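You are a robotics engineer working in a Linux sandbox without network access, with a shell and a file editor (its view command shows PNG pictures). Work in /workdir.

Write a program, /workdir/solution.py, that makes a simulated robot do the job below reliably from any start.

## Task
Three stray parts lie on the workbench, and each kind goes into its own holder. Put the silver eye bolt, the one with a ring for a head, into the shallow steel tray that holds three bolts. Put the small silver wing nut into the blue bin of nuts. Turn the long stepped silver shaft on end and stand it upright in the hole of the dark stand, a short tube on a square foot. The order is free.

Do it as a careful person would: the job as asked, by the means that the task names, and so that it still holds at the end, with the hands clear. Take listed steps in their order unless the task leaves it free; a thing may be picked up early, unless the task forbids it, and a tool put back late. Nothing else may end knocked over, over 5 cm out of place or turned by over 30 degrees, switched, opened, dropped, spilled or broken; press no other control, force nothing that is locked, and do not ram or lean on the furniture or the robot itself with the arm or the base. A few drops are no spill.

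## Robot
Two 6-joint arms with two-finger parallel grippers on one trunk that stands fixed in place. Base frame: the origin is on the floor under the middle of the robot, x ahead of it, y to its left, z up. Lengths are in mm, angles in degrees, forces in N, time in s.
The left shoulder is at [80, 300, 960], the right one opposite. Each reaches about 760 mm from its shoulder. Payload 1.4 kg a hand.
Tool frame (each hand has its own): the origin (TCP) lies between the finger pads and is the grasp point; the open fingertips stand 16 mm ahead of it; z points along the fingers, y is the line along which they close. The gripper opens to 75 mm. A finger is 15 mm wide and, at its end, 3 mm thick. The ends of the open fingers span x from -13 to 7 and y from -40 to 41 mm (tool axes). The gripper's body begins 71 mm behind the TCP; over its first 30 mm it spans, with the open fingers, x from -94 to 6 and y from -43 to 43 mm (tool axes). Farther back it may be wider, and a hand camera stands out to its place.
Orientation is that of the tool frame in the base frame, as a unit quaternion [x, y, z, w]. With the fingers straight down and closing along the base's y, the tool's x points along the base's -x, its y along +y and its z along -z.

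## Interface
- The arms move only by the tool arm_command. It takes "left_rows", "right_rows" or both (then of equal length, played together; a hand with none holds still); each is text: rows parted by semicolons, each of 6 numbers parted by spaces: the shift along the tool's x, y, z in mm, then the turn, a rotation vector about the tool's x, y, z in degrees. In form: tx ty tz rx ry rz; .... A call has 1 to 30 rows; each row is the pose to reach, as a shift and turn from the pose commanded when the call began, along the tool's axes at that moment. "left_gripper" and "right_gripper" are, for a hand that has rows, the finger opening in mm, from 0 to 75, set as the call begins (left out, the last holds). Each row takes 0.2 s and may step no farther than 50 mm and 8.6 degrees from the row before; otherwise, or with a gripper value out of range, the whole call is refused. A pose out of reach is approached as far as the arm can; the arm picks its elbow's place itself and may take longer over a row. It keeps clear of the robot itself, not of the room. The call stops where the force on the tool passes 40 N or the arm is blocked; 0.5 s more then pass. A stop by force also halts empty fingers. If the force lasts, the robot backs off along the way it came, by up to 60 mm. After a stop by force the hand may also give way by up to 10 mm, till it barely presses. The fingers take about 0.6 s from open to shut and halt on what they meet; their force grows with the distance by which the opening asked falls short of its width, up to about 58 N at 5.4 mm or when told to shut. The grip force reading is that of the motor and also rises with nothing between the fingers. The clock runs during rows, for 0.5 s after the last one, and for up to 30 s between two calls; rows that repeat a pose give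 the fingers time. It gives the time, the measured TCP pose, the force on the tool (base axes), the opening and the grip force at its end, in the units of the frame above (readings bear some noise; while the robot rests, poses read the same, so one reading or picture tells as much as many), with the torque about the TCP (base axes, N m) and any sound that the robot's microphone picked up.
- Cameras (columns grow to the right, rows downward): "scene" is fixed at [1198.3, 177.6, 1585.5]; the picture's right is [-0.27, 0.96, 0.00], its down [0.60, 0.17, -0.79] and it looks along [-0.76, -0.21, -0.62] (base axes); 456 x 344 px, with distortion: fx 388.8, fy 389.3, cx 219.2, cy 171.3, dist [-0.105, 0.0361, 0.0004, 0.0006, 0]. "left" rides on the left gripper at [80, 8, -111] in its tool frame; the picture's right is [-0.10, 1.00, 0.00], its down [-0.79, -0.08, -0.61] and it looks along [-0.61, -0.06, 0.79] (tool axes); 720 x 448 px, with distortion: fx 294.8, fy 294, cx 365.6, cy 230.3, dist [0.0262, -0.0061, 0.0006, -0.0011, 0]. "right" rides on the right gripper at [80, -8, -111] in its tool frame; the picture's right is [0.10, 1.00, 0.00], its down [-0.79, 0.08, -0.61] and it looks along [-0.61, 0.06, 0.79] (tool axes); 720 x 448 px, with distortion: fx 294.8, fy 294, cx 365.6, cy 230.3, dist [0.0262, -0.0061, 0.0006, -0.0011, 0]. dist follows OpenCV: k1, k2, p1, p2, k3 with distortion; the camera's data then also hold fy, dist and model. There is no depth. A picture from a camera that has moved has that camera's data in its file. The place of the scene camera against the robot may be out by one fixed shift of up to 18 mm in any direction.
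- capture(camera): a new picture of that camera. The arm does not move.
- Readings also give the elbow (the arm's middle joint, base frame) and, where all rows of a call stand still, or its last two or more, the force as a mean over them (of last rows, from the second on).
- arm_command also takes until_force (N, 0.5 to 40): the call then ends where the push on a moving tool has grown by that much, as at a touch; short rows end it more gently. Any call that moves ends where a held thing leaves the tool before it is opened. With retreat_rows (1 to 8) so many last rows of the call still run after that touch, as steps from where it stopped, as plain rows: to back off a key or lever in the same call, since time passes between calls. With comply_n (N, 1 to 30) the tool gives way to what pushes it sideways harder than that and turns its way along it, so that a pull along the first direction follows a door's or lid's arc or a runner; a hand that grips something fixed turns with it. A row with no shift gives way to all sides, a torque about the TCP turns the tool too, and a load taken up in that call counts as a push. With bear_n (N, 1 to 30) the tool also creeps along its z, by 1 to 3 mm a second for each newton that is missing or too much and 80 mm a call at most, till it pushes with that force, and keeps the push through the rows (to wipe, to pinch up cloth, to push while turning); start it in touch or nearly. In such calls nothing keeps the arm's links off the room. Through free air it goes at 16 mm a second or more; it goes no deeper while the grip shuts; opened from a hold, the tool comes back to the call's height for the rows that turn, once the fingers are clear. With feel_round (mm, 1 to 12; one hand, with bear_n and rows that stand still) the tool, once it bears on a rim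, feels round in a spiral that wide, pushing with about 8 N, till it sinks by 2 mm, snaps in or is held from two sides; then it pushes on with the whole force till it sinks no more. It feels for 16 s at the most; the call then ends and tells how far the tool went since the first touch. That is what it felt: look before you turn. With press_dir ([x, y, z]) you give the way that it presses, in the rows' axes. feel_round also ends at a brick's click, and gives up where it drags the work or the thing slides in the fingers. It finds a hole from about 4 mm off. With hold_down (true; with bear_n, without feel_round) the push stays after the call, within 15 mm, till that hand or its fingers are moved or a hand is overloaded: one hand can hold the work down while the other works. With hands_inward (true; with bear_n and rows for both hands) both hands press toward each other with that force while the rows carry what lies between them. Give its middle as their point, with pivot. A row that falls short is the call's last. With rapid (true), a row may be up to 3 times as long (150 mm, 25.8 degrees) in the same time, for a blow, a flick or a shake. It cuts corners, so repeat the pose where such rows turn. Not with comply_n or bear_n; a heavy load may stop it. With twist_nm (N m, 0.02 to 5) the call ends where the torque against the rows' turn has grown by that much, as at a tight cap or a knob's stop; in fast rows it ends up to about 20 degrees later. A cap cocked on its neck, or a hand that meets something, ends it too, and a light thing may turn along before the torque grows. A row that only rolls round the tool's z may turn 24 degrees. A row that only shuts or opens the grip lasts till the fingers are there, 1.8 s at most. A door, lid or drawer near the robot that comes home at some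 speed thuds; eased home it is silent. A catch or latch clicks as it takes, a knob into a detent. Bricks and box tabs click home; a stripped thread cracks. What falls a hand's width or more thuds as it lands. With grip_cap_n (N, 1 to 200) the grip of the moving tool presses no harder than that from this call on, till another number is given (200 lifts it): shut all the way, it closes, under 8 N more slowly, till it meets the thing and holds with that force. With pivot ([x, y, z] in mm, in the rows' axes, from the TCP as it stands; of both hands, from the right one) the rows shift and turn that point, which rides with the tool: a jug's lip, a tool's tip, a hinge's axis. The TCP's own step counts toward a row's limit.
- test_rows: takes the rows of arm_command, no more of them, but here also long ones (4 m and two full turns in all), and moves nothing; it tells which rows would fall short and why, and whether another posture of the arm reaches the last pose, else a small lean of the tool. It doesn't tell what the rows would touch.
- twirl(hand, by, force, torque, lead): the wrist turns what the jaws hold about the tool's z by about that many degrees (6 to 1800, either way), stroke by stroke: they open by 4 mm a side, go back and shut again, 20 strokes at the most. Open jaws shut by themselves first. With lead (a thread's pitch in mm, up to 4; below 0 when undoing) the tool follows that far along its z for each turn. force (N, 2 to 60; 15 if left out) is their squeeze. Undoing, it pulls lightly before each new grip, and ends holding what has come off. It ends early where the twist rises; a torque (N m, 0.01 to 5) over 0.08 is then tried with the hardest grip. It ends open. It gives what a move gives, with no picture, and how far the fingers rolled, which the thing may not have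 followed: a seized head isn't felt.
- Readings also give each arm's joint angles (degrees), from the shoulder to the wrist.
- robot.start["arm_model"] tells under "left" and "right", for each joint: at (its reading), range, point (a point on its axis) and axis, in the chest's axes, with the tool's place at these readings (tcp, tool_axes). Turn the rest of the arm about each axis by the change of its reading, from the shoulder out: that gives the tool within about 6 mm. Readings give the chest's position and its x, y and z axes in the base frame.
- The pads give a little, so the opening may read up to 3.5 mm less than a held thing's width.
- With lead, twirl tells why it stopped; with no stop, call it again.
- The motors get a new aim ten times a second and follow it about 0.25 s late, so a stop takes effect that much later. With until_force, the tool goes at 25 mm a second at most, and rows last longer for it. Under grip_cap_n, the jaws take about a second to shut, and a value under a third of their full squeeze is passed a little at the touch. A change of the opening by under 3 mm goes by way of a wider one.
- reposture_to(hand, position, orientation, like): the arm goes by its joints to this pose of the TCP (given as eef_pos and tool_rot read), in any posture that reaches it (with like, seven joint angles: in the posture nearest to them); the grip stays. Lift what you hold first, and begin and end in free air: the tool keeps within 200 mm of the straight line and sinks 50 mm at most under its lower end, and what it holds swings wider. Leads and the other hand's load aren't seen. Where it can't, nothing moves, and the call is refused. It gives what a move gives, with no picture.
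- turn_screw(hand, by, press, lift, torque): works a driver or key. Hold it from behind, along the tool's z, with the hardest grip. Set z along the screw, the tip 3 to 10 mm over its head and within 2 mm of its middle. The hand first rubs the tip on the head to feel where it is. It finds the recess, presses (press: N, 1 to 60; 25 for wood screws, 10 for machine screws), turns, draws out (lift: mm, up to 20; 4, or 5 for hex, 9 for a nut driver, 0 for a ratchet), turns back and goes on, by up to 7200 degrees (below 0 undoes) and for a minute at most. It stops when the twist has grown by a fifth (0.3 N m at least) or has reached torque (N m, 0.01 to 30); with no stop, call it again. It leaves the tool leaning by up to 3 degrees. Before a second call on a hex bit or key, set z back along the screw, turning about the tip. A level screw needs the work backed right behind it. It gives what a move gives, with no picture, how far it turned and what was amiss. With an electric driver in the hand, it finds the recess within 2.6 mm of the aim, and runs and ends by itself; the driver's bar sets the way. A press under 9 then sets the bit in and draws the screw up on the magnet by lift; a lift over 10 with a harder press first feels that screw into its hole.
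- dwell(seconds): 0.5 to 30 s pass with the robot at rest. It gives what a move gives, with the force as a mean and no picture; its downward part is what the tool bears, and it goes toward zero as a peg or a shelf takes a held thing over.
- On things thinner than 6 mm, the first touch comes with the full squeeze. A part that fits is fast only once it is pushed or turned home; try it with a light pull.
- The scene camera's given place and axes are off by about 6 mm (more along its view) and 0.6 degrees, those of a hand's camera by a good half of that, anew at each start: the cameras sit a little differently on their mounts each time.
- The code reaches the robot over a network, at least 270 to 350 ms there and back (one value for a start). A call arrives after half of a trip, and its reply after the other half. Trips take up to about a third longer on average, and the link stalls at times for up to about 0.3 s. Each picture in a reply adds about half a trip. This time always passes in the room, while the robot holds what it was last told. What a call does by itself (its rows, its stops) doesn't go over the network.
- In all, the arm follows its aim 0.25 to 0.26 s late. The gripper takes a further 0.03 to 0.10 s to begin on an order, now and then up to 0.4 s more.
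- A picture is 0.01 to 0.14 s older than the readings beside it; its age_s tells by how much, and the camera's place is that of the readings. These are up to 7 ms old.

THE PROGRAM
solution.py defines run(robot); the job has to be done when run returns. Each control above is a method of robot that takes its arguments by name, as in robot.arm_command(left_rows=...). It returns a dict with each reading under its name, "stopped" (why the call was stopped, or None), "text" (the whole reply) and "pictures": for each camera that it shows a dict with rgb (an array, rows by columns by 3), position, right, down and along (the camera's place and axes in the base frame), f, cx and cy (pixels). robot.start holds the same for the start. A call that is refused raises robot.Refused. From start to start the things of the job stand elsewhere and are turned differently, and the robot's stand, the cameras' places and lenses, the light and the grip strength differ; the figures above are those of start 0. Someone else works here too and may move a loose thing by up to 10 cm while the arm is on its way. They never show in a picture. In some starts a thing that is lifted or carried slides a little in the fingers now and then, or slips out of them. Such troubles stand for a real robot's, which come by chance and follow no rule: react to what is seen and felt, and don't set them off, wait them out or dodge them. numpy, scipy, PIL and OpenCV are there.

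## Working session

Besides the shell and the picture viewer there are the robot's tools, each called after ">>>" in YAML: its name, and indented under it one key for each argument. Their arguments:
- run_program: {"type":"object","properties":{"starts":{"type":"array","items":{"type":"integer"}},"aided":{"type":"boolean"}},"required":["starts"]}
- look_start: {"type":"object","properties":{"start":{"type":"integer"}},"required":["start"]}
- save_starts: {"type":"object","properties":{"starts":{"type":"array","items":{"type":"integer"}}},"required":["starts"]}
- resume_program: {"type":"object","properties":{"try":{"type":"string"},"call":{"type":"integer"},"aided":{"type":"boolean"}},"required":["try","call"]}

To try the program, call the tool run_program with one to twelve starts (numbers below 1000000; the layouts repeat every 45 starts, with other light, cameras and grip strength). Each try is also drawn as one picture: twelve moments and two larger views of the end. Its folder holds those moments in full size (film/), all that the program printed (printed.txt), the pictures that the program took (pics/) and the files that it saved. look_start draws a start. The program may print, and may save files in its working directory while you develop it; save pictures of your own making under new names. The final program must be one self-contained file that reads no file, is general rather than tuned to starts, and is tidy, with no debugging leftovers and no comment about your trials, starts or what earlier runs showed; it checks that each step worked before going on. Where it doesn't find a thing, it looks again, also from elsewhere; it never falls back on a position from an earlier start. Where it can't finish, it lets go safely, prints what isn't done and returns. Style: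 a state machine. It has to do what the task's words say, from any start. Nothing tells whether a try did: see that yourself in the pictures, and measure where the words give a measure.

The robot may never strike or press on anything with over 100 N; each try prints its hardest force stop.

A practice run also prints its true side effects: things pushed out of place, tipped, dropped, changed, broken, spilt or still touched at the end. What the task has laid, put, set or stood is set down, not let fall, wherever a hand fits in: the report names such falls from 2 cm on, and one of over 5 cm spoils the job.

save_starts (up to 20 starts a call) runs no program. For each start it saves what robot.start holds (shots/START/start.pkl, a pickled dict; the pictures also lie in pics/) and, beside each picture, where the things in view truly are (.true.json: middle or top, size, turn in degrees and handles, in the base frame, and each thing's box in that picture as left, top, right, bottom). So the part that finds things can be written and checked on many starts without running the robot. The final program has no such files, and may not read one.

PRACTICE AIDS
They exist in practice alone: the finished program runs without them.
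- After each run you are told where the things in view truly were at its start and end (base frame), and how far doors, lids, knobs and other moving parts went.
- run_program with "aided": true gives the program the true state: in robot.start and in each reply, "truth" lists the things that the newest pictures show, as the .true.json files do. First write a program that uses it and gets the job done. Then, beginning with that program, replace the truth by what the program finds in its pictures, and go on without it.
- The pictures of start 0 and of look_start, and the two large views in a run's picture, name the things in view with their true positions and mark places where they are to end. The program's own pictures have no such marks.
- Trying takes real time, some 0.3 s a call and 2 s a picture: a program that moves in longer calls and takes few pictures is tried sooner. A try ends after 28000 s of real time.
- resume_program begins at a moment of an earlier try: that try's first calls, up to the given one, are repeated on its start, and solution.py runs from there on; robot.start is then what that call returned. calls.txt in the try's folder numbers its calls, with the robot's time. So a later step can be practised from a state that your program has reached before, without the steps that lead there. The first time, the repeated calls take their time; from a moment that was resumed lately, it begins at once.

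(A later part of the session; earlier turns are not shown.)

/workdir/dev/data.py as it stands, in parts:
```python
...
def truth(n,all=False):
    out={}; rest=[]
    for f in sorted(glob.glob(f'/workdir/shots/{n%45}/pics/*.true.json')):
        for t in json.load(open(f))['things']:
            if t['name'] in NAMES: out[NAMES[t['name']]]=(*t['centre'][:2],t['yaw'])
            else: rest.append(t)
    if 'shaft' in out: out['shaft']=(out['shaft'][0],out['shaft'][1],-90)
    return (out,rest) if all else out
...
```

```bash
cd /workdir && cat src/70_job.py
```

```text
# ---------------------------------------------------------------- the job

SURVEY = ((440, 300, 32, 0), (440, 130, 34, 0), (540, 140, 42, -70), (560, 260, 42, 80))
PARKED = (380, 330, 25, 0)
MOST_TRIES = 8


class Job:
    """The state machine: each state is a method that returns the next state."""

    def __init__(self, robot):
        self.hands = [Hand(robot, side) for side in SIDES]
        self.world = World(robot, self.hands)
        self.waiting, self.undone = ["eye bolt", "wing nut", "shaft"], []
        self.name = self.holder = self.hand = self.pinch = self.grip = self.target = self.place = self.way = None
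        self.tries = 0

    def run(self):
        state = self.survey
        while state is not None:
            log("STATE", state.__name__, self.name)
            try:
                state = state()
            except Stopped as reason:
                print(f"A move was stopped: {reason}")
                state = self.recover

    # ------------------------------------------------------------ helpers

    def partner(self, hand):
        return self.hands[hand is self.hands[0]]

    def planner(self, hand, without=None):
        return Planner(hand.arm, self.world.obstacles(without), self.partner(hand).balls)

    def post(self, hand, x, y, tilt, roll):
        """A pose high over the bench, given for the left hand and mirrored for the right."""
        mirror = 1 if hand.side == "left" else -1
        place = np.array([x, y * mirror, BENCH + 220])
        heading = np.degrees(np.arctan2(*(place - hand.arm.base)[1::-1]))
        return Frame(place, attitude(heading, tilt) @ turn(2, roll * mirror))

    def travel(self, hand, tool, opening=None):
        path = self.planner(hand).route(hand.goal, hand.arm.true_joints(tool), max(hand.width, opening or 0), hand.held)
        hand.trim = np.zeros(6)
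        hand.follow(path, 20 if hand.held else 35, opening)

    def park(self, hand):
        tool = self.post(hand, *PARKED)
        if length(hand.tool.origin - tool.origin) > 40:
            self.travel(hand, tool, None if hand.held else OPEN)

    def peek(self, points, distance, slope, earlier=(), hands=None):
        """A new view of some points, by whichever free hand gets the best one."""
        hands = hands or [hand for hand in self.hands if hand.held is None]
        options = [(*self.planner(hand).viewpoint(points, distance, slope, earlier, OPEN, None), hand) for hand in hands]
        tool, cost, hand = min(options, key=lambda option: option[1] + length(option[0].origin - option[2].tool.origin) / 400)
        log("peek", hand.side, tool.origin, cost)
        if cost > 100:
            return self.world.look()
        self.travel(hand, tool, OPEN)
        return self.world.look(hand)

    def tour(self):
        """Pictures of the whole bench from the free hands and the scene camera."""
        views = []
        for hand in self.hands:
            if hand.held is None:
                if self.world.things:
                    self.park(self.partner(hand))
                for place in SURVEY:
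                    self.travel(hand, self.post(hand, *place), OPEN)
                    views.append(self.world.look(hand))
                self.park(hand)
        return views + [self.world.look()]

    def relocate(self, name, around, views=()):
        """Finds a thing that is not where it was: first nearby, then all over the bench."""
        views = [*views, self.world.look()]
        self.world.things.pop(name, None)
        ring = np.r_[around[:2], BENCH + 5] + level_ring(0, 0, 60)[::6]
        for attempt in range(3):
            views.append(self.peek(ring, 280, 60, views))
            if attempt and self.world.search(name, views):
                return True
        return self.world.search(name, self.tour())

    def descend(self, hand, way):
        """Goes down a way in stages, settles over its end and touches down; gives by how much it stays too high."""
        heights = way.origin[:, 2] - way.origin[0, 2]
        near = Frame(way.origin[0], way.axes[0]).nudged(way[0].change_to(way[1]) * 12 / heights[1]) if heights[1] > 12 else way[2]
        hand.move(way[-2:3:-1])
        hand.correct()
        hand.move(way[3:1:-1])
        hand.correct()
        hand.move(near, 10)
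        hand.settle()
        log("near", hand.miss())
        for push in (2, 7, 12):
            hand.move(raised(way[0], -push), 5)
            high = hand.tool.origin[2] - way.origin[0, 2]
            log("touch", push, high, hand.miss())
            if high < 1.5:
                break
        return high

    def release(self, opening):
        self.hand.fingers(self.hand.width + 4)
        self.hand.fingers(opening)
        self.hand.held, self.hand.weight = None, 0.0

    def holds(self):
        return self.pinch.widths[0] < self.hand.width < self.pinch.widths[1]

    # ------------------------------------------------------------ states

    def survey(self):
        for hand in self.hands:
            hand.move(Frame(hand.tool.origin + (-40, 0, 110), hand.tool.axes @ turn(1, -6)), 35)
        views = self.tour()
        for name in SHAPES:
            if not self.world.search(name, views):
                self.relocate(name, np.array([620.0, 0.0]))
        for name in self.world.inside:
            if name in self.world.things:
                self.world.list_contents(name)
        self.world.bench = Bench(views, self.world.things.values())
        return self.choose

    def choose(self):
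        if not self.waiting:
            return self.finish
        self.name, self.tries = self.waiting.pop(0), 0
        self.holder = HOLDERS[self.name]
        return self.plan

    def give_up(self, reason):
        self.undone.append(f"the {self.name} is not in the {self.holder}: {reason}")
        return self.choose

    def plan(self):
        """Chooses hand and grip, for the holder or else for moving the part to a better place."""
        self.tries += 1
        if self.tries > MOST_TRIES:
            return self.give_up("too many tries failed")
        for name in (self.name, self.holder):
            if name not in self.world.things:
                return self.give_up(f"the {name} was not found")
        part, holder = self.world.things[self.name], self.world.things[self.holder]
        planners = {hand: self.planner(hand, self.name) for hand in self.hands}
        self.pinch, self.target = PINCHES[self.name], None
        choice, cost, self.hand = min(((*planners[hand].job(part, holder), hand) for hand in self.hands), key=lambda job: job[1])
        log("job", self.hand.side, choice, cost)
        if cost > SOUND:
            held = grip_poses(part, self.pinch, np.array(self.pinch.ideal[0], float))[1]
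            taker = min(planners.values(), key=lambda planner: planner.place(held, holder)[1])
            shifts = [(*planners[hand].shift(part, pinch, taker, self.world.bench), hand, pinch) for hand in self.hands
                      for pinch in ([self.pinch, SHAFT_END] if part.shape is SHAFT else [self.pinch])]
            shift, shift_cost, hand, pinch = min(shifts, key=lambda job: job[1])
            log("shift", hand.side, shift, shift_cost)
            if shift_cost < 100 and shift_cost + taker.job(Thing(part.shape, slide(part.pose, shift[4:])), holder)[1] + 1 < cost:
                choice, cost, self.hand, self.pinch = shift, shift_cost, hand, pinch
                self.target = slide(part.pose, shift[4:])
        if cost > 100:
            return self.give_up("no hand can get at it")
        self.grip, self.place = choice[:4], choice[4:]
        return self.approach

    def way_to_part(self):
        tool, held = grip_poses(self.world.things[self.name], self.pinch, self.grip)[:2]
        return self.planner(self.hand, self.name).way_out(tool, self.pinch.opening, None, 60), held

    def approach(self):
        """Hovers over the part and makes sure that it still lies there."""
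        self.park(self.partner(self.hand))
        self.travel(self.hand, self.way_to_part()[0][-1], OPEN)
        view = self.world.look(self.hand)
        if self.world.confirm(self.name, view) is False:
            self.relocate(self.name, self.world.things[self.name].centre, [view])
            return self.plan
        return self.grasp

    def grasp(self):
        hand = self.hand
        self.way, held = self.way_to_part()
        hand.follow([hand.arm.true_joints(self.way[-1])], opening=self.pinch.opening)
        high = self.descend(hand, self.way)
        if high < 5:
            hand.fingers(0)
            log("width", hand.width)
            if self.holds():
                hand.held = held
                self.world.things.pop(self.name)
                return self.drag if self.target is not None and held.shape is SHAFT else self.lift
            hand.fingers(self.pinch.opening)
        hand.move(self.way)
        self.relocate(self.name, self.world.things[self.name].centre)
        return self.plan

    def drag(self):
        """Slides the shaft over the bench to its better place."""
        hand = self.hand
        goal = self.target @ hand.held.pose.inverse()
        hand.bear(3.0)
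        hand.move(goal, 5)
        for _ in range(6):
            log("drag", hand.miss())
            if length(hand.miss()[:2]) < 3:
                break
            hand.correct(0.7, (1, 1, 0, 0, 0, 0.5))
            hand.follow([hand.goal], 5)
        hand.weight = 0.0
        hand.relax()
        return self.let_lie

    def let_lie(self):
        """Lets go of a part that rests on the bench and looks where it lies."""
        hand = self.hand
        centre, yaw = hand.held.at(hand.tool).centre, hand.held.at(hand.tool).pose.yaw
        shape = hand.held.shape
        self.release(self.pinch.opening)
        hand.move(self.planner(hand).way_out(hand.tool, self.pinch.opening, None, 70)[1:])
        view = self.world.look(hand)
        part = fit(Thing(shape, on_bench(*centre[:2], yaw) @ Frame(np.multiply(shape.centre, (-1, -1, 0)))), [view], self.world.others(self.name))
        log("lies", part)
        if part.match > shape.least_match:
            self.world.things[self.name] = part
        else:
            self.relocate(self.name, centre, [view])
        return self.plan

    def lift(self):
        hand = self.hand
        if hand.held.shape.weight:
            hand.bear(hand.held.shape.weight)
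        hand.move(self.way[1:], 10)
        if not self.holds():
            return self.recover
        return self.carry if self.target is None else self.set_aside

    def set_aside(self):
        hand = self.hand
        way = self.planner(hand).way_out(self.target @ hand.held.pose.inverse(), self.pinch.opening, hand.held, 60)
        self.travel(hand, way[-1])
        if not self.holds():
            return self.recover
        self.descend(hand, way)
        return self.let_lie

    def way_to_box(self):
        hand, box = self.hand, self.world.things[self.holder]
        planner = self.planner(hand)
        self.place, cost = planner.place(hand.held, box, self.place)
        log("place", self.place, cost)
        tool = planner.placing(hand.held, box, self.place[None])[0][0]
        top = box.balls[0][:, 2].max() + 35
        return planner.way_out(tool, self.pinch.loose, hand.held, max(top - lowest_tip(tool, 0), 45))

    def carry(self):
        """Brings the part over its box and makes sure of both."""
        if self.holder == "stand":
            return self.raise_shaft
        hand = self.hand
        self.travel(hand, self.way_to_box()[-1])
        view = self.world.look(hand)
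        if not self.holds():
            return self.recover
        if self.world.confirm(self.holder, view) is False:
            self.park(hand)
            if not self.relocate(self.holder, self.world.things[self.holder].centre, [view]):
                return self.recover
            self.place = None
            return self.carry
        seen = fit_held(hand.held, hand.tool, [view], (0,), (-30, -20, -10, 0, 10, 20, 30))
        log("in hand", seen.match, hand.held.pose.change_to(hand.tool.inverse() @ seen.pose))
        return self.lay

    def lay(self):
        hand = self.hand
        self.way = self.way_to_box()
        hand.move(self.way[-1])
        high = self.descend(hand, self.way)
        if high > 9:
            hand.move(self.way[1:])
            self.tries += 1
            return self.carry if self.tries < MOST_TRIES else self.recover
        self.target = hand.held.at(hand.tool)
        self.release(self.pinch.loose)
        hand.move(self.way[1:], 10)
        return self.check_box

    def check_box(self):
        """Looks into the box for the part."""
        box, views = self.world.things[self.holder], []
        for _ in range(2):
            views.append(self.peek(self.target.centre + level_ring(0, 0, 15)[::8], 190, 70, views))
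            found = [thing for shape in SHAPES[self.name] for thing in scan(shape, box, views, 4)]
            found = [thing for thing in found if length(thing.centre - self.target.centre) < 60]
            log("check", self.target.centre, *found[:3])
            if any(thing.match > thing.shape.least_match for thing in found):
                return self.choose
        return self.plan if self.relocate(self.name, self.target.centre, views) else self.give_up("it was not seen there")

    def shaft_tool(self, height):
        return upright(self.world.things["stand"], self.place[0], height) @ self.hand.held.pose.inverse()

    def raise_shaft(self):
        """Turns the shaft on end over the stand."""
        hand = self.hand
        self.world.look(hand)
        self.place = self.planner(hand).place(hand.held, self.world.things["stand"])[0]
        self.travel(hand, self.shaft_tool(HOLE_DEPTH + 30))
        hand.correct(share=np.ones(6))
        hand.move(self.shaft_tool(HOLE_DEPTH + 15))
        hand.settle(2, 3)
        self.world.look(hand)
        self.peek(self.world.things["stand"].pose.origin + np.outer((45, 70, 100, 130), UP), 230, 25)
        return self.align if self.holds() else self.recover

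    def align(self):
        """Measures the hanging shaft against the hole from two sides and brings it in line."""
        hand = self.hand
        for attempt in range(4):
            views = [self.world.look(self.partner(hand)), self.world.look()]
            self.world.confirm("stand", views[0])
            stand = self.world.things["stand"]
            views = [anchored(view, stand) for view in views]
            guess = hand.held.at(hand.tool)
            seen = guess if attempt else fit_held(hand.held, hand.tool, views[:1], (-16, 0, 16), np.arange(-40, 41, 10))
            seen = fit_upright(seen, views)
            log("hanging", seen.match, guess.pose.change_to(seen.pose), "foot", (seen.pose @ SHAFT_FOOT).origin - stand.pose.origin, seen.pose.axes[:2, 0] * 57)
            hand.held = seen.at(hand.tool.inverse())
            if attempt and length(((seen.pose @ SHAFT_FOOT).origin - stand.pose.origin)[:2]) < 1.2:
                break
            hand.move(self.shaft_tool(HOLE_DEPTH + 8), 8)
            hand.settle(1.0, 5)
            log("over", hand.miss())
        return self.insert

    def insert(self):
        hand = self.hand
        hand.move(self.shaft_tool(HOLE_DEPTH - 15), 4)
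        log("enter", hand.miss())
        if hand.miss()[2] < -10:
            hand.tremble()
            log("tremble", hand.miss())
        if hand.miss()[2] < -10:
            hand.move(self.shaft_tool(HOLE_DEPTH + 15), 8)
            hand.settle(2, 2)
            self.tries += 1
            return self.align if self.tries < MOST_TRIES else self.recover
        hand.move(self.shaft_tool(-5.0), 6)
        log("down", hand.miss())
        hand.bear(0.0)
        log("borne", hand.miss())
        hand.relax()
        self.release(OPEN)
        hand.move(hand.tool @ Frame((0, 0, -60)), 12)
        return self.check_stand

    def check_stand(self):
        view = self.world.look(self.partner(self.hand))
        self.world.confirm("stand", view)
        guess = Thing(SHAFT, upright(self.world.things["stand"], 0.0, 0.0))
        seen = fit_upright(guess, [view, self.world.look()])
        log("standing", seen.match, guess.pose.change_to(seen.pose))
        self.world.things["shaft"] = guess
        return self.choose

    def recover(self):
        hand = self.hand
        log("recover", hand.width)
        where = hand.tool.origin
        hand.held, hand.weight = None, 0.0
        hand.relax()
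        hand.fingers(OPEN)
        self.park(hand)
        self.relocate(self.name, where)
        return self.plan

    def finish(self):
        for hand in self.hands:
            self.park(hand)
        print("Not done: " + "; ".join(self.undone) if self.undone else "All three parts are in their holders.")


def run(robot):
    Job(robot).run()
```

```bash
cd /workdir && cat build.py dev/tail.py dev/data.py dev/ed.py dev/lg dev/rs dev/pl.py dev/smoke.py; ls dev runs shots | head -120
```

```text
import glob,sys,re
text='\n\n'.join(open(f).read().strip('\n')+'\n' for f in sorted(glob.glob('/workdir/src/*.py')))
open('/workdir/dev/core.py','w').write(text+'\n\ndef log(*a): pass\n')
if 'final' in sys.argv: open('/workdir/solution.py','w').write(re.sub(r'(?m)^ *log\(.*\n','',text))
else: open('/workdir/solution.py','w').write(text+open('/workdir/dev/tail.py').read())


import sys, os, io, pickle, traceback; sys.path.insert(0,'/workdir/dev')
from proxy import Proxy
CONFIG={}; exec(open('/workdir/dev/config.py').read(),CONFIG)
def show(a):
    if isinstance(a,Thing): return f"<{a.centre[0]:.1f} {a.centre[1]:.1f} {a.centre[2]:.0f} y{a.pose.yaw:.0f} m{a.match:.2f} v{len(a.views)}>"
    if isinstance(a,(float,np.floating)): return f"{a:.2f}"
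    return a
def named():
    G=globals(); d={k:v for k,v in G.items() if isinstance(v,(Shape,Pinch)) or (isinstance(v,type) and v.__module__==Job.__module__)}
    d.update({'P:'+k:v for k,v in PINCHES.items()}); d['PROXY']=PROXY; return d
def checkpoint(job,state):
    ids={id(v):k for k,v in named().items()}; os.makedirs('ck',exist_ok=True)
    big={id(getattr(v,a)):a for v in job.world.views+job.world.calibration.views for a in ('rgb','depth','wood')}
    class P(pickle.Pickler):
        def persistent_id(s,o):
            if id(o) in big:
                f=os.path.abspath(f'ck/a{id(o)}.npz')
                if not os.path.exists(f): np.savez_compressed(f,o)
                return f
            return ids.get(id(o))
    with open(f'ck/{PROXY.count():03d}_{state}.pkl','wb') as f: P(f).dump((job,state))
def restore(path):
    d=named()
    class U(pickle.Unpickler):
        def persistent_load(s,k): return np.load(k)['arr_0'] if k.startswith('/') else d[k]
    return U(open(path,'rb')).load()
def log(*a):
    PROXY.note('>',*map(show,a))
    if a[0]=='STATE':
        if a[1]==CONFIG.get('STOP') and PROXY.count()>PROXY.base: raise KeyboardInterrupt
        if a[1]!='survey': checkpoint(JOB,a[1])
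    if 'hook' in CONFIG: CONFIG['hook'](globals(),*a)
def run(robot):
    global PROXY,JOB
    PROXY=Proxy(robot)
    try:
        if CONFIG.get('RESUME'):
            PROXY.base=int(os.path.basename(CONFIG['RESUME'])[:3]); JOB,state=restore(CONFIG['RESUME']); JOB.survey=getattr(JOB,CONFIG.get('STATE') or state)
            for h in JOB.hands: h.reply=robot.start
        else:
            JOB=Job(PROXY)
            if CONFIG.get('ORDER'): JOB.waiting=list(CONFIG['ORDER'])
        if 'before' in CONFIG: CONFIG['before'](globals())
        JOB.run()
    except KeyboardInterrupt: pass
    except Exception: PROXY.note(traceback.format_exc()); raise
    finally: PROXY.save()
import sys,pickle,json,os,glob,time; sys.path.insert(0,'/workdir/dev')
from core import *
np.set_printoptions(precision=1,suppress=True,linewidth=200)
NAMES={'eye bolt':'bolt','wing nut':'nut','layshaft':'shaft','bolt tray':'tray','parts bin':'bin','shaft stand':'stand'}
def truth(n,all=False):
    out={}; rest=[]
    for f in sorted(glob.glob(f'/workdir/shots/{n%45}/pics/*.true.json')):
        for t in json.load(open(f))['things']:
            if t['name'] in NAMES: out[NAMES[t['name']]]=(*t['centre'][:2],t['yaw'])
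            else: rest.append(t)
    if 'shaft' in out: out['shaft']=(out['shaft'][0],out['shaft'][1],-90)
    return (out,rest) if all else out
def survey(run,upto=None,verbose=False):
    L=pickle.load(open(f'/workdir/runs/{run}/log.pkl','rb')); st=L[0][2]
    arms={s:Arm(st,s) for s in SIDES}; pic=st['pictures']['scene']; cal=Calibration(arms.values(),View(pic,camera_frame(pic))); last=st; views=[cal.scene]
    for n,k,r in L[1:upto]:
        if n!='capture':
            if 'left_eef_pos' in r: last=r
            continue
        c=k['camera']
        if c=='scene': views.append(View(r['pictures'][c],cal.scene.camera)); continue
        a=arms[c]; q=a.joints(a.read(last)); v=View(r['pictures'][c],a.true_tool(q)@a.seat(),a,q); t=time.time(); cal.add(v,last[c+'_gripper_width']>74); views.append(v)
        if verbose: print(c,v.tied,round(time.time()-t,1))
    for v in views:
        if v.arm is None: v.camera=cal.scene.camera
        elif not v.tied: v.camera=v.arm.true_tool(v.q)@v.arm.seat()
    return cal,views
def cached(run):
    f=f'/tmp/cache_{run}.pkl'
    if not os.path.exists(f):
        cal,views=survey(run); pickle.dump([(v.arm.side if v.arm else 'scene',dict(rgb=v.rgb,f=v.focal[0],fy=v.focal[1],cx=v.middle[0],cy=v.middle[1],dist=v.lens),v.camera.origin.copy(),v.camera.axes.copy(),v.tied,v.arm,v.q) for v in views],open(f,'wb'))
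    out=[]
    for s,p,o,a,t,arm,q in pickle.load(open(f,'rb')):
        v=View(p,Frame(o,a),arm,q,[arm.balls(Frame(o,a)@arm.seat().inverse(),75)] if arm else []); v.tied=t; v.name=s; out.append(v)
    return out
def crop(v,point,mm,px=200,img=None,marks=()):
    """upright, look-at crop"""
    z=np.array(point)-v.camera.origin; d=length(z); z=z/d; x=np.cross(z,UP); x/=length(x); y=np.cross(z,x)
    g=(np.arange(px)-px/2+.5)*mm/px; P=point+g[None,:,None]*x+g[:,None,None]*y
    im=cv2.remap(v.rgb if img is None else img,v.project(P).astype(np.float32),None,cv2.INTER_CUBIC); im=np.ascontiguousarray(im[...,::-1])
    for pts,col in marks:
        r=np.reshape(pts,(-1,3))-v.camera.origin; u=np.c_[r@x,r@y]/(r@z)[:,None]*d*px/mm+px/2
        for a,b in u: cv2.circle(im,(int(a),int(b)),1 if px>250 else 0,col,-1)
    return im
def sees(v,p):
    u=v.project(np.array(p,float)); return 5<u[0]<v.size[0]-5 and 5<u[1]<(v.size[1]-5 if v.arm is None else 300)
def grid(ims,cols,out='/tmp/m.png'):
    ims=list(ims)
    while len(ims)%cols: ims.append(ims[0]*0)
    cv2.imwrite(out,np.vstack([np.hstack(ims[i:i+cols]) for i in range(0,len(ims),cols)]))
SH=dict(bin=BIN,stand=STAND,tray=TRAY,shaft=SHAFT,bolt=BOLT,nut=NUT)
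def found(n): return {k:Thing(s,Frame(*p)) for (k,s),p in zip(SH.items(),pickle.load(open('/tmp/found.pkl','rb'))[n])}
def world(n):
    tr,rest=truth(n,True); T={SH[k].name:Thing(SH[k],on_bench(*tr[k])) for k in SH if k in tr}
    t=T['tray'].pose.origin; T['shaft']=Thing(SHAFT,on_bench(t[0]-91,t[1]-20,-90))
    C=[Thing(FLANGE_BOLT,on_bench(t[0]+a,t[1]+b,0,2)) for a,b in((-19,-27),(-9,0),(1,27))]
    rng=np.random.default_rng(n)
    C+=[Thing(HEX_NUT,T['bin'].pose@Frame((x+rng.uniform(-6,6),y+rng.uniform(-6,6),4))) for x,y in [(a,b) for a in(-45,0,45) for b in(-80,-45,-10)]+[(-45,25)]]
    st=pickle.load(open(f'/workdir/shots/{n}/start.pkl','rb'))
    return T,C,{s:Arm(st,s) for s in SIDES}
def ck(run,pat='*_choose',idx=0):
    import core
    f=sorted(glob.glob(f'/workdir/runs/{run}/ck/{pat}.pkl'))[idx]; d=dict(vars(core)); d.update({'P:'+k:v for k,v in PINCHES.items()}); d['PROXY']=None
    class U(pickle.Unpickler):
        def persistent_load(s,k): return np.load(k)['arr_0'] if k.startswith('/') else d[k]
    return U(open(f,'rb')).load()[0]
def sh(a): return 'None' if a is None else f"<{a.centre[0]:.1f} {a.centre[1]:.1f} y{a.pose.yaw:.0f} m{a.match:.2f} v{len(a.views)}>"
import glob
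def path(p): return glob.glob(f'/workdir/src/{p}*.py')[0] if p[0].isdigit() else p
def sub(p,a,b,n=1):
    p=path(p); s=open(p).read(); assert a in s,(p,a); open(p,'w').write(s.replace(a,b) if n==0 else s.replace(a,b,n))
def between(p,a,b,new):
    p=path(p); s=open(p).read(); i=s.index(a); j=s.index(b,i) if b else len(s); open(p,'w').write(s[:i]+new+s[j:])
#!/bin/bash
# lg RUN [from-regex] : compact log
sed -E 's/ \{\}//; s/ cpu 0\.[0-9]//; s/arm_c //; s/ F \[[^]]*\]//; s/ t [0-9.]+//; s/repos l n 1/p/; s/\[ +/[/g; s/ +/ /g; s/(left|right)_gripper/g/' /workdir/runs/$1/calls.log | cut -c1-${W:-170}
#!/bin/bash
# rs [RUN CALL [STATE]] : choose checkpoint to resume; no args clears
cd /workdir; sed -i '/^RESUME/d;/^STATE/d' dev/config.py
if [ -n "$1" ]; then f=$(ls -t $PWD/runs/$1/ck/$(printf %03d $2)_${3:-*}.pkl | tail -1); echo "RESUME='$f'" >> dev/config.py; echo $f; fi
python build.py
from data import *
class B:
    def margin(s,p): return np.minimum(p[...,0]-476,780-p[...,0])
for n in map(int,sys.argv[1:]):
    T,C,A=world(n); T.pop('eye bolt',0); T.pop('wing nut',0); t0=time.time()
    if 'stand' not in T: print(n,'missing'); continue
    other=A['right'].balls(Frame((380,-330,1080),attitude(0,25)),75)
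    P=Planner(A['left'],[t for k,t in T.items() if k!='shaft']+C,other)
    c,cost=P.shift(T['shaft'],SHAFT_END,P,B()); s=Thing(SHAFT,slide(T['shaft'].pose,c[4:])); j,jc=P.job(s,T['stand'])
    print(n,T['stand'].centre[:2],'shift',c,'%.1f'%cost,'job',j,'%.1f'%jc,'t%.0f'%(time.time()-t0),flush=True)
    held=grip_poses(s,PINCHES['shaft'],j[:4])[1]; tool=P.placing(held,T['stand'],j[None,4:])[0]; q=P.arm.true_joints(tool)[0]
    m,r=P.arm.balls(tool[0],46); print('   q',q,'low',(m[:,2]-r).min()-860,'gap',P.gaps(m,r).min(),P.arm.true_joints(raised(tool,55))[0])
# replays logged replies into solution.py until the calls differ in kind
import sys,pickle,runpy,os
L=pickle.load(open(f'/workdir/runs/{sys.argv[1]}/log.pkl','rb')); N=int(sys.argv[2]) if len(sys.argv)>2 else 9999
class R:
    class Refused(Exception): pass
    start=L[0][2]; i=0
    def __getattr__(s,name):
        def call(**k):
            R.i+=1
            if R.i>=min(len(L),N) or L[R.i][0]!=name: print('replay ends at',R.i); raise KeyboardInterrupt
            return L[R.i][2]
        return call
os.makedirs('/tmp/smoke',exist_ok=True); os.chdir('/tmp/smoke')
runpy.run_path('/workdir/solution.py')['run'](R())
dev:
__pycache__
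ba.py
cm.py
config.py
core.py
data.py
ed.py
ex.py
f.py
kin.py
lg
meas.py
mont.py
pl.py
proxy.py
py
reg.py
resume.py
rs
smoke.py
tail.py
vis.py

runs:
003_start0
004_start0
004_start4
005_start0
005_start13
005_start4
006_start0
007_start0
008_start0
008_start1
008_start2
008_start3
008_start4
008_start5
008_start6
008_start7
009_start0
009_start1
010_start0
011_start0
012_start0
012_start1
012_start2
013_start0
013_start1
013_start2
014_start0
014_start1
014_start19
014_start32

shots:
0
1
10
11
12
13
14
15
16
17
18
19
2
20
21
22
23
24
25
26
27
28
29
3
30
31
32
33
34
35
36
37
38
39
4
5
6
7
8
9
```

```bash
cd /workdir && cat dev/proxy.py; dev/lg 014_start19 | sed -n '25,140p'; cat runs/014_start19/printed.txt | tail -20
```

```text
import pickle,time,sys,numpy as np
class Proxy:
    def __init__(s,robot):
        s.r=robot; s.start=robot.start; s.Refused=robot.Refused; s.LOG=[('start',{},robot.start)]; s.f=open('calls.log','w'); s.t=time.time(); s.base=0; s.known={}
    def count(s): return s.base+len(s.LOG)-1
    def note(s,*a):
        with np.printoptions(precision=1,suppress=True,linewidth=200): print(*a,file=s.f,flush=True)
    def __getattr__(s,name):
        def call(**k):
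            t=time.time()
            try: r=getattr(s.r,name)(**k)
            except s.Refused as e: s.note(name,'REFUSED',e); raise
            s.LOG.append((name,k,dict(r)))
            h='left' if ('left_rows' in k or k.get('hand')=='left') else 'right'
            if name=='capture': s.note(f'#{s.count()}',name,k['camera'],f'cpu {t-s.t:.1f}',*s.truth(r))
            else:
                extra=[l for l in r['text'].split('\n') if not l.startswith(('time','left_','right_','chest','left joints','right joints'))]
                s.note(f'#{s.count()}',name[:5],h[0],'n',k.get(h+'_rows','').count(';')+1,{a:b for a,b in k.items() if 'rows' not in a and a not in('orientation','like','position','hand')},'t',r.get('time'),f'cpu {t-s.t:.1f}','pos',r.get(h+'_eef_pos'),'F',r.get(h+'_wrist_force'),'w',r.get(h+'_gripper_width'),r.get(h+'_grasp_force'),*extra,*s.truth(r))
            s.t=time.time()
            return r
        return call
    def truth(s,r):
        T=r.get('truth') or []; T=T.get('things',[]) if isinstance(T,dict) else T; out=[]
        for t in T:
            if t['name'] in ('layshaft','shaft stand','eye bolt','wing nut','bolt tray','parts bin'):
                d='|'+t['name'].split()[-1].replace('layshaft','shaft')+' '+' '.join(f'{v:.0f}' for v in t['centre'])+f" y{t['yaw']:.0f} t{t['tilt']:.0f}"
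                if s.known.get(t['name'])!=d: out.append(d); s.known[t['name']]=d
        return out
    def save(s): pickle.dump(s.LOG,open('log.pkl','wb'))
> search tray <623.8 251.6 860 y0 m0.44 v7>
> search shaft <535.0 228.4 876 y-90 m0.33 v6>
> search eye bolt <597.1 128.9 864 y-73 m0.43 v8>
> search wing nut <666.9 39.2 867 y-158 m0.36 v8>
> STATE choose None
> STATE plan shaft
> job left None inf
> shift left [69.1 -0.6 9.8 2.8 -104.7 -136.2 68.7] 37.33
> STATE approach shaft
#22 l n 17 {'g': 75.0} cpu 37.1 pos [529.9, 170.6, 940.4] w 75.2 0.0
#23 capture left
> STATE grasp shaft
#24 l n 2 {'g': 42.0} cpu 1.7 pos [530.4, 169.7, 940.8] w 42.0 0.1
#25 l n 5 pos [530.5, 167.9, 915.0] w 42.0 0.1
#26 l n 3 pos [529.7, 167.3, 894.7] w 42.0 0.0
#27 l n 2 pos [529.5, 164.6, 894.4] w 42.0 0.1
> near [0.2 0.9 -0.8 -0.1 0.4 0. ]
#28 l n 5 pos [529.2, 163.9, 877.3] w 42.0 0.6
> touch 2 -1.42 [0.8 0.5 -0.5 -0.1 0.1 0.1]
#29 l n 5 {'g': 0.0} pos [528.0, 163.6, 876.8] w 25.0 53.8 |tray 621 250 874 y0 t0 |shaft 529 230 876 y1 t90
> width 25.00
> STATE drag shaft
#30 l n 2 pos [528.4, 164.4, 877.4] w 25.0 54.1 |shaft 529 230 876 y-1 t90
#31 l n 30 pos [502.0, 106.4, 879.6] w 24.9 54.5 |shaft 453 152 875 y14 t92
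#32 l n 13 pos [494.0, 76.4, 878.9] w 24.9 54.0 |shaft 433 102 864 y2 t100
> drag [-3.2 -5.4 0.3 -0.8 0.8 0.2]
#33 l n 2 pos [491.6, 72.5, 879.2] w 24.9 53.9 |shaft 431 98 862 y-1 t102
> drag [-0.8 -1.5 0. -0.9 0.8 0.1]
#34 l n 2 pos [492.8, 74.0, 879.3] w 24.9 53.4 |shaft 431 98 861 y-2 t102
> STATE let_lie shaft
#35 l n 5 {'g': 28.9} pos [490.9, 74.0, 878.5] w 28.9 0.2 heard: thud |shaft 431 -41 17 y24 t90
#36 l n 5 {'g': 42.0} pos [491.9, 75.8, 879.2] w 41.9 0.1
#37 l n 9 pos [486.4, 75.7, 943.4] w 42.0 0.1
#38 capture left
> lies <428.6 106.3 876 y-10 m0.04 v1>
#39 capture scene cpu 1.5
> peek left [521.2 152.9 1012.3] 1.75
#40 l n 19 {'g': 75.0} pos [516.8, 153.9, 1006.5] w 75.2 0.0
#41 capture left
> peek left [334.9 49.8 990.4] 3.43
#42 l n 30 {'g': 75.0} cpu 2.6 pos [334.3, 53.8, 988.8] w 75.2 0.2
#43 capture left
> search shaft <597.9 -153.7 876 y-148 m0.26 v4>
> STATE plan shaft
> job left None inf
> shift left None inf
> STATE choose shaft
> STATE finish shaft
#44 l n 22 {'g': 75.0} cpu 4.9 pos [378.1, 326.5, 1074.5] w 75.2 0.1
Not done: the shaft is not in the stand: no hand can get at it
```

View /workdir/start0/pics/000_scene.png

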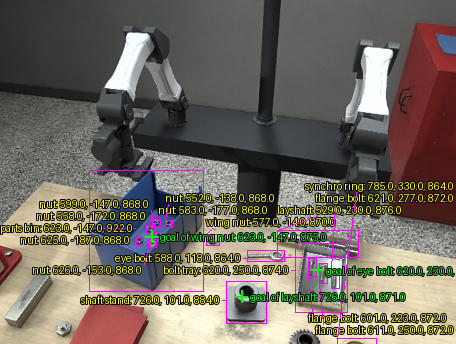

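```bash
cd /workdir && dev/py - <<'E'
from data import *
for n in range(40):
    t=truth(n)
    def d(k,s): 
        return np.hypot(t[k][0]-80,t[k][1]-s*300) if k in t else 0
    print(n,' '.join(f"{k}({t[k][0]:.0f},{t[k][1]:.0f},{t[k][2]:.0f})" if k in t else k+'?' for k in('tray','stand','bin','bolt','nut')),'| standL %.0f R %.0f'%(d('stand',1),d('stand',-1)))
E
```

```text
0 tray(620,250,0) stand(726,101,-78) bin(623,-147,-101) bolt(588,118,-73) nut(577,-14,73) | standL 676 R 760
1 tray(620,200,0) stand(742,44,59) bin(605,-234,-92) bolt(589,9,-93) nut(593,-115,8) | standL 710 R 746
2 tray(620,200,0) stand(772,76,173) bin(658,-201,-38) bolt(520,60,0) nut(586,37,83) | standL 727 R 788
3 tray(670,150,0) stand(721,-25,-143) bin(618,-296,-173) bolt(573,-5,-4) nut(617,-59,-7) | standL 719 R 697
4 tray(670,200,0) stand(703,-12,-127) bin(664,-163,-91) bolt(570,60,0) nut(568,10,-155) | standL 697 R 686
5 tray(620,200,0) stand(723,46,-71) bin(604,-188,43) bolt(520,60,0) nut(499,11,54) | standL 691 R 730
6 tray(620,250,0) stand(719,104,-96) bin(599,-153,-51) bolt(519,22,-166) nut(610,74,-139) | standL 668 R 756
7 tray(620,250,0) stand(754,73,151) bin(595,-201,58) bolt(512,78,-53) nut(620,75,-111) | standL 711 R 770
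8 tray(620,150,0) stand(722,11,-97) bin(647,-254,-23) bolt(520,10,0) nut(545,-46,176) | standL 704 R 713
9 tray(670,150,0) stand(725,-23,-58) bin(648,-285,-161) bolt(629,10,-84) nut(555,-58,-59) | standL 721 R 702
10 tray(620,200,0) stand(703,65,97) bin(627,-162,91) bolt(520,60,0) nut(572,-2,-3) | standL 666 R 722
11 tray(620,200,0) stand(790,76,165) bin(581,-230,123) bolt(520,60,0) nut(588,131,-179) | standL 744 R 803
12 tray(620,250,0) stand(744,100,26) bin(600,-124,-99) bolt(519,87,178) nut(508,46,12) | standL 693 R 775
13 tray(620,250,0) stand(666,106,90) bin(628,-168,-72) bolt(606,8,-17) nut(590,94,-13) | standL 617 R 713
14 tray(620,200,0) stand(769,29,-58) bin(649,-219,-37) bolt(558,41,169) nut(590,-19,-98) | standL 740 R 764
15 tray(620,150,0) stand(708,1,-159) bin(580,-300,119) bolt(595,-93,-90) nut(578,46,41) | standL 696 R 696
16 tray(670,200,0) stand(750,75,-69) bin(647,-255,75) bolt(589,-45,-105) nut(647,19,-5) | standL 707 R 768
17 tray(620,250,0) stand(778,63,-92) bin(696,-117,178) bolt(557,63,44) nut(526,-29,-30) | standL 737 R 787
18 tray(620,200,0) stand(763,78,-111) bin(594,-153,99) bolt(608,29,-44) nut(614,104,101) | standL 718 R 781
19 tray(620,250,0) stand(760,-27,167) bin(621,-214,116) bolt(594,120,-73) nut(662,37,19) | standL 755 R 733
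20 tray(620,250,0) stand(655,87,-93) bin(603,-206,137) bolt(520,110,0) nut(524,10,179) | standL 613 R 693
21 tray(620,200,0) stand(787,75,-86) bin(588,-254,-104) bolt(520,60,0) nut(617,72,-82) | standL 742 R 800
22 tray(670,250,0) stand(718,140,-82) bin(669,-104,-76) bolt(590,64,-16) nut(690,60,-17) | standL 658 R 775
23 tray(670,200,0) stand(744,27,-151) bin(669,-151,-84) bolt(586,0,-149) nut(641,104,29) | standL 718 R 740
24 tray(620,200,0) stand(757,91,167) bin(649,-140,104) bolt(646,45,-42) nut(519,21,122) | standL 709 R 782
25 tray(620,200,0) stand(744,40,-40) bin(585,-180,-3) bolt(634,29,-59) nut(549,6,150) | standL 713 R 746
26 tray(670,200,0) stand(701,70,-129) bin(735,-139,-174) bolt(570,60,0) nut(566,-5,176) | standL 662 R 723
27 tray(670,200,0) stand(679,75,115) bin(687,-212,-178) bolt(570,60,0) nut(555,-4,-146) | standL 640 R 707
28 tray(620,250,0) stand(802,140,78) bin(659,-187,78) bolt(520,110,0) nut(604,33,-146) | standL 740 R 846
29 tray(670,200,0) stand(709,35,154) bin(705,-212,-111) bolt(570,60,0) nut(618,-25,-102) | standL 683 R 713
30 tray(670,250,0) stand(750,94,107) bin(632,-61,81) bolt(570,110,0) nut(659,109,63) | standL 701 R 777
31 tray(620,250,0) stand(781,99,-83) bin(643,-162,149) bolt(494,54,-87) nut(575,65,-28) | standL 729 R 807
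32 tray(620,200,0) stand(801,71,-157) bin(577,-146,-67) bolt(520,60,0) nut(508,0,-176) | standL 756 R 811
33 tray(620,200,0) stand(728,42,-107) bin(654,-199,-133) bolt(521,18,88) nut(577,11,-140) | standL 697 R 733
34 tray(620,200,0) stand(728,64,-71) bin(572,-222,26) bolt(588,14,126) nut(523,-1,94) | standL 690 R 743
35 tray(620,250,0) stand(753,120,-144) bin(636,-129,-87) bolt(520,110,0) nut(608,70,-107) | standL 697 R 793
36 tray(620,250,0) stand(710,91,-146) bin(592,-159,-133) bolt(586,70,-85) nut(509,108,-25) | standL 664 R 741
37 tray(620,200,0) stand(742,36,159) bin(673,-148,-1) bolt(524,-71,-156) nut(574,66,68) | standL 713 R 742
38 tray(620,200,0) stand(630,83,-84) bin(651,-190,71) bolt(520,60,0) nut(541,-12,-99) | standL 591 R 670
39 tray(620,200,0) stand(738,54,176) bin(661,-198,-1) bolt(594,72,-100) nut(499,15,58) | standL 702 R 747
```

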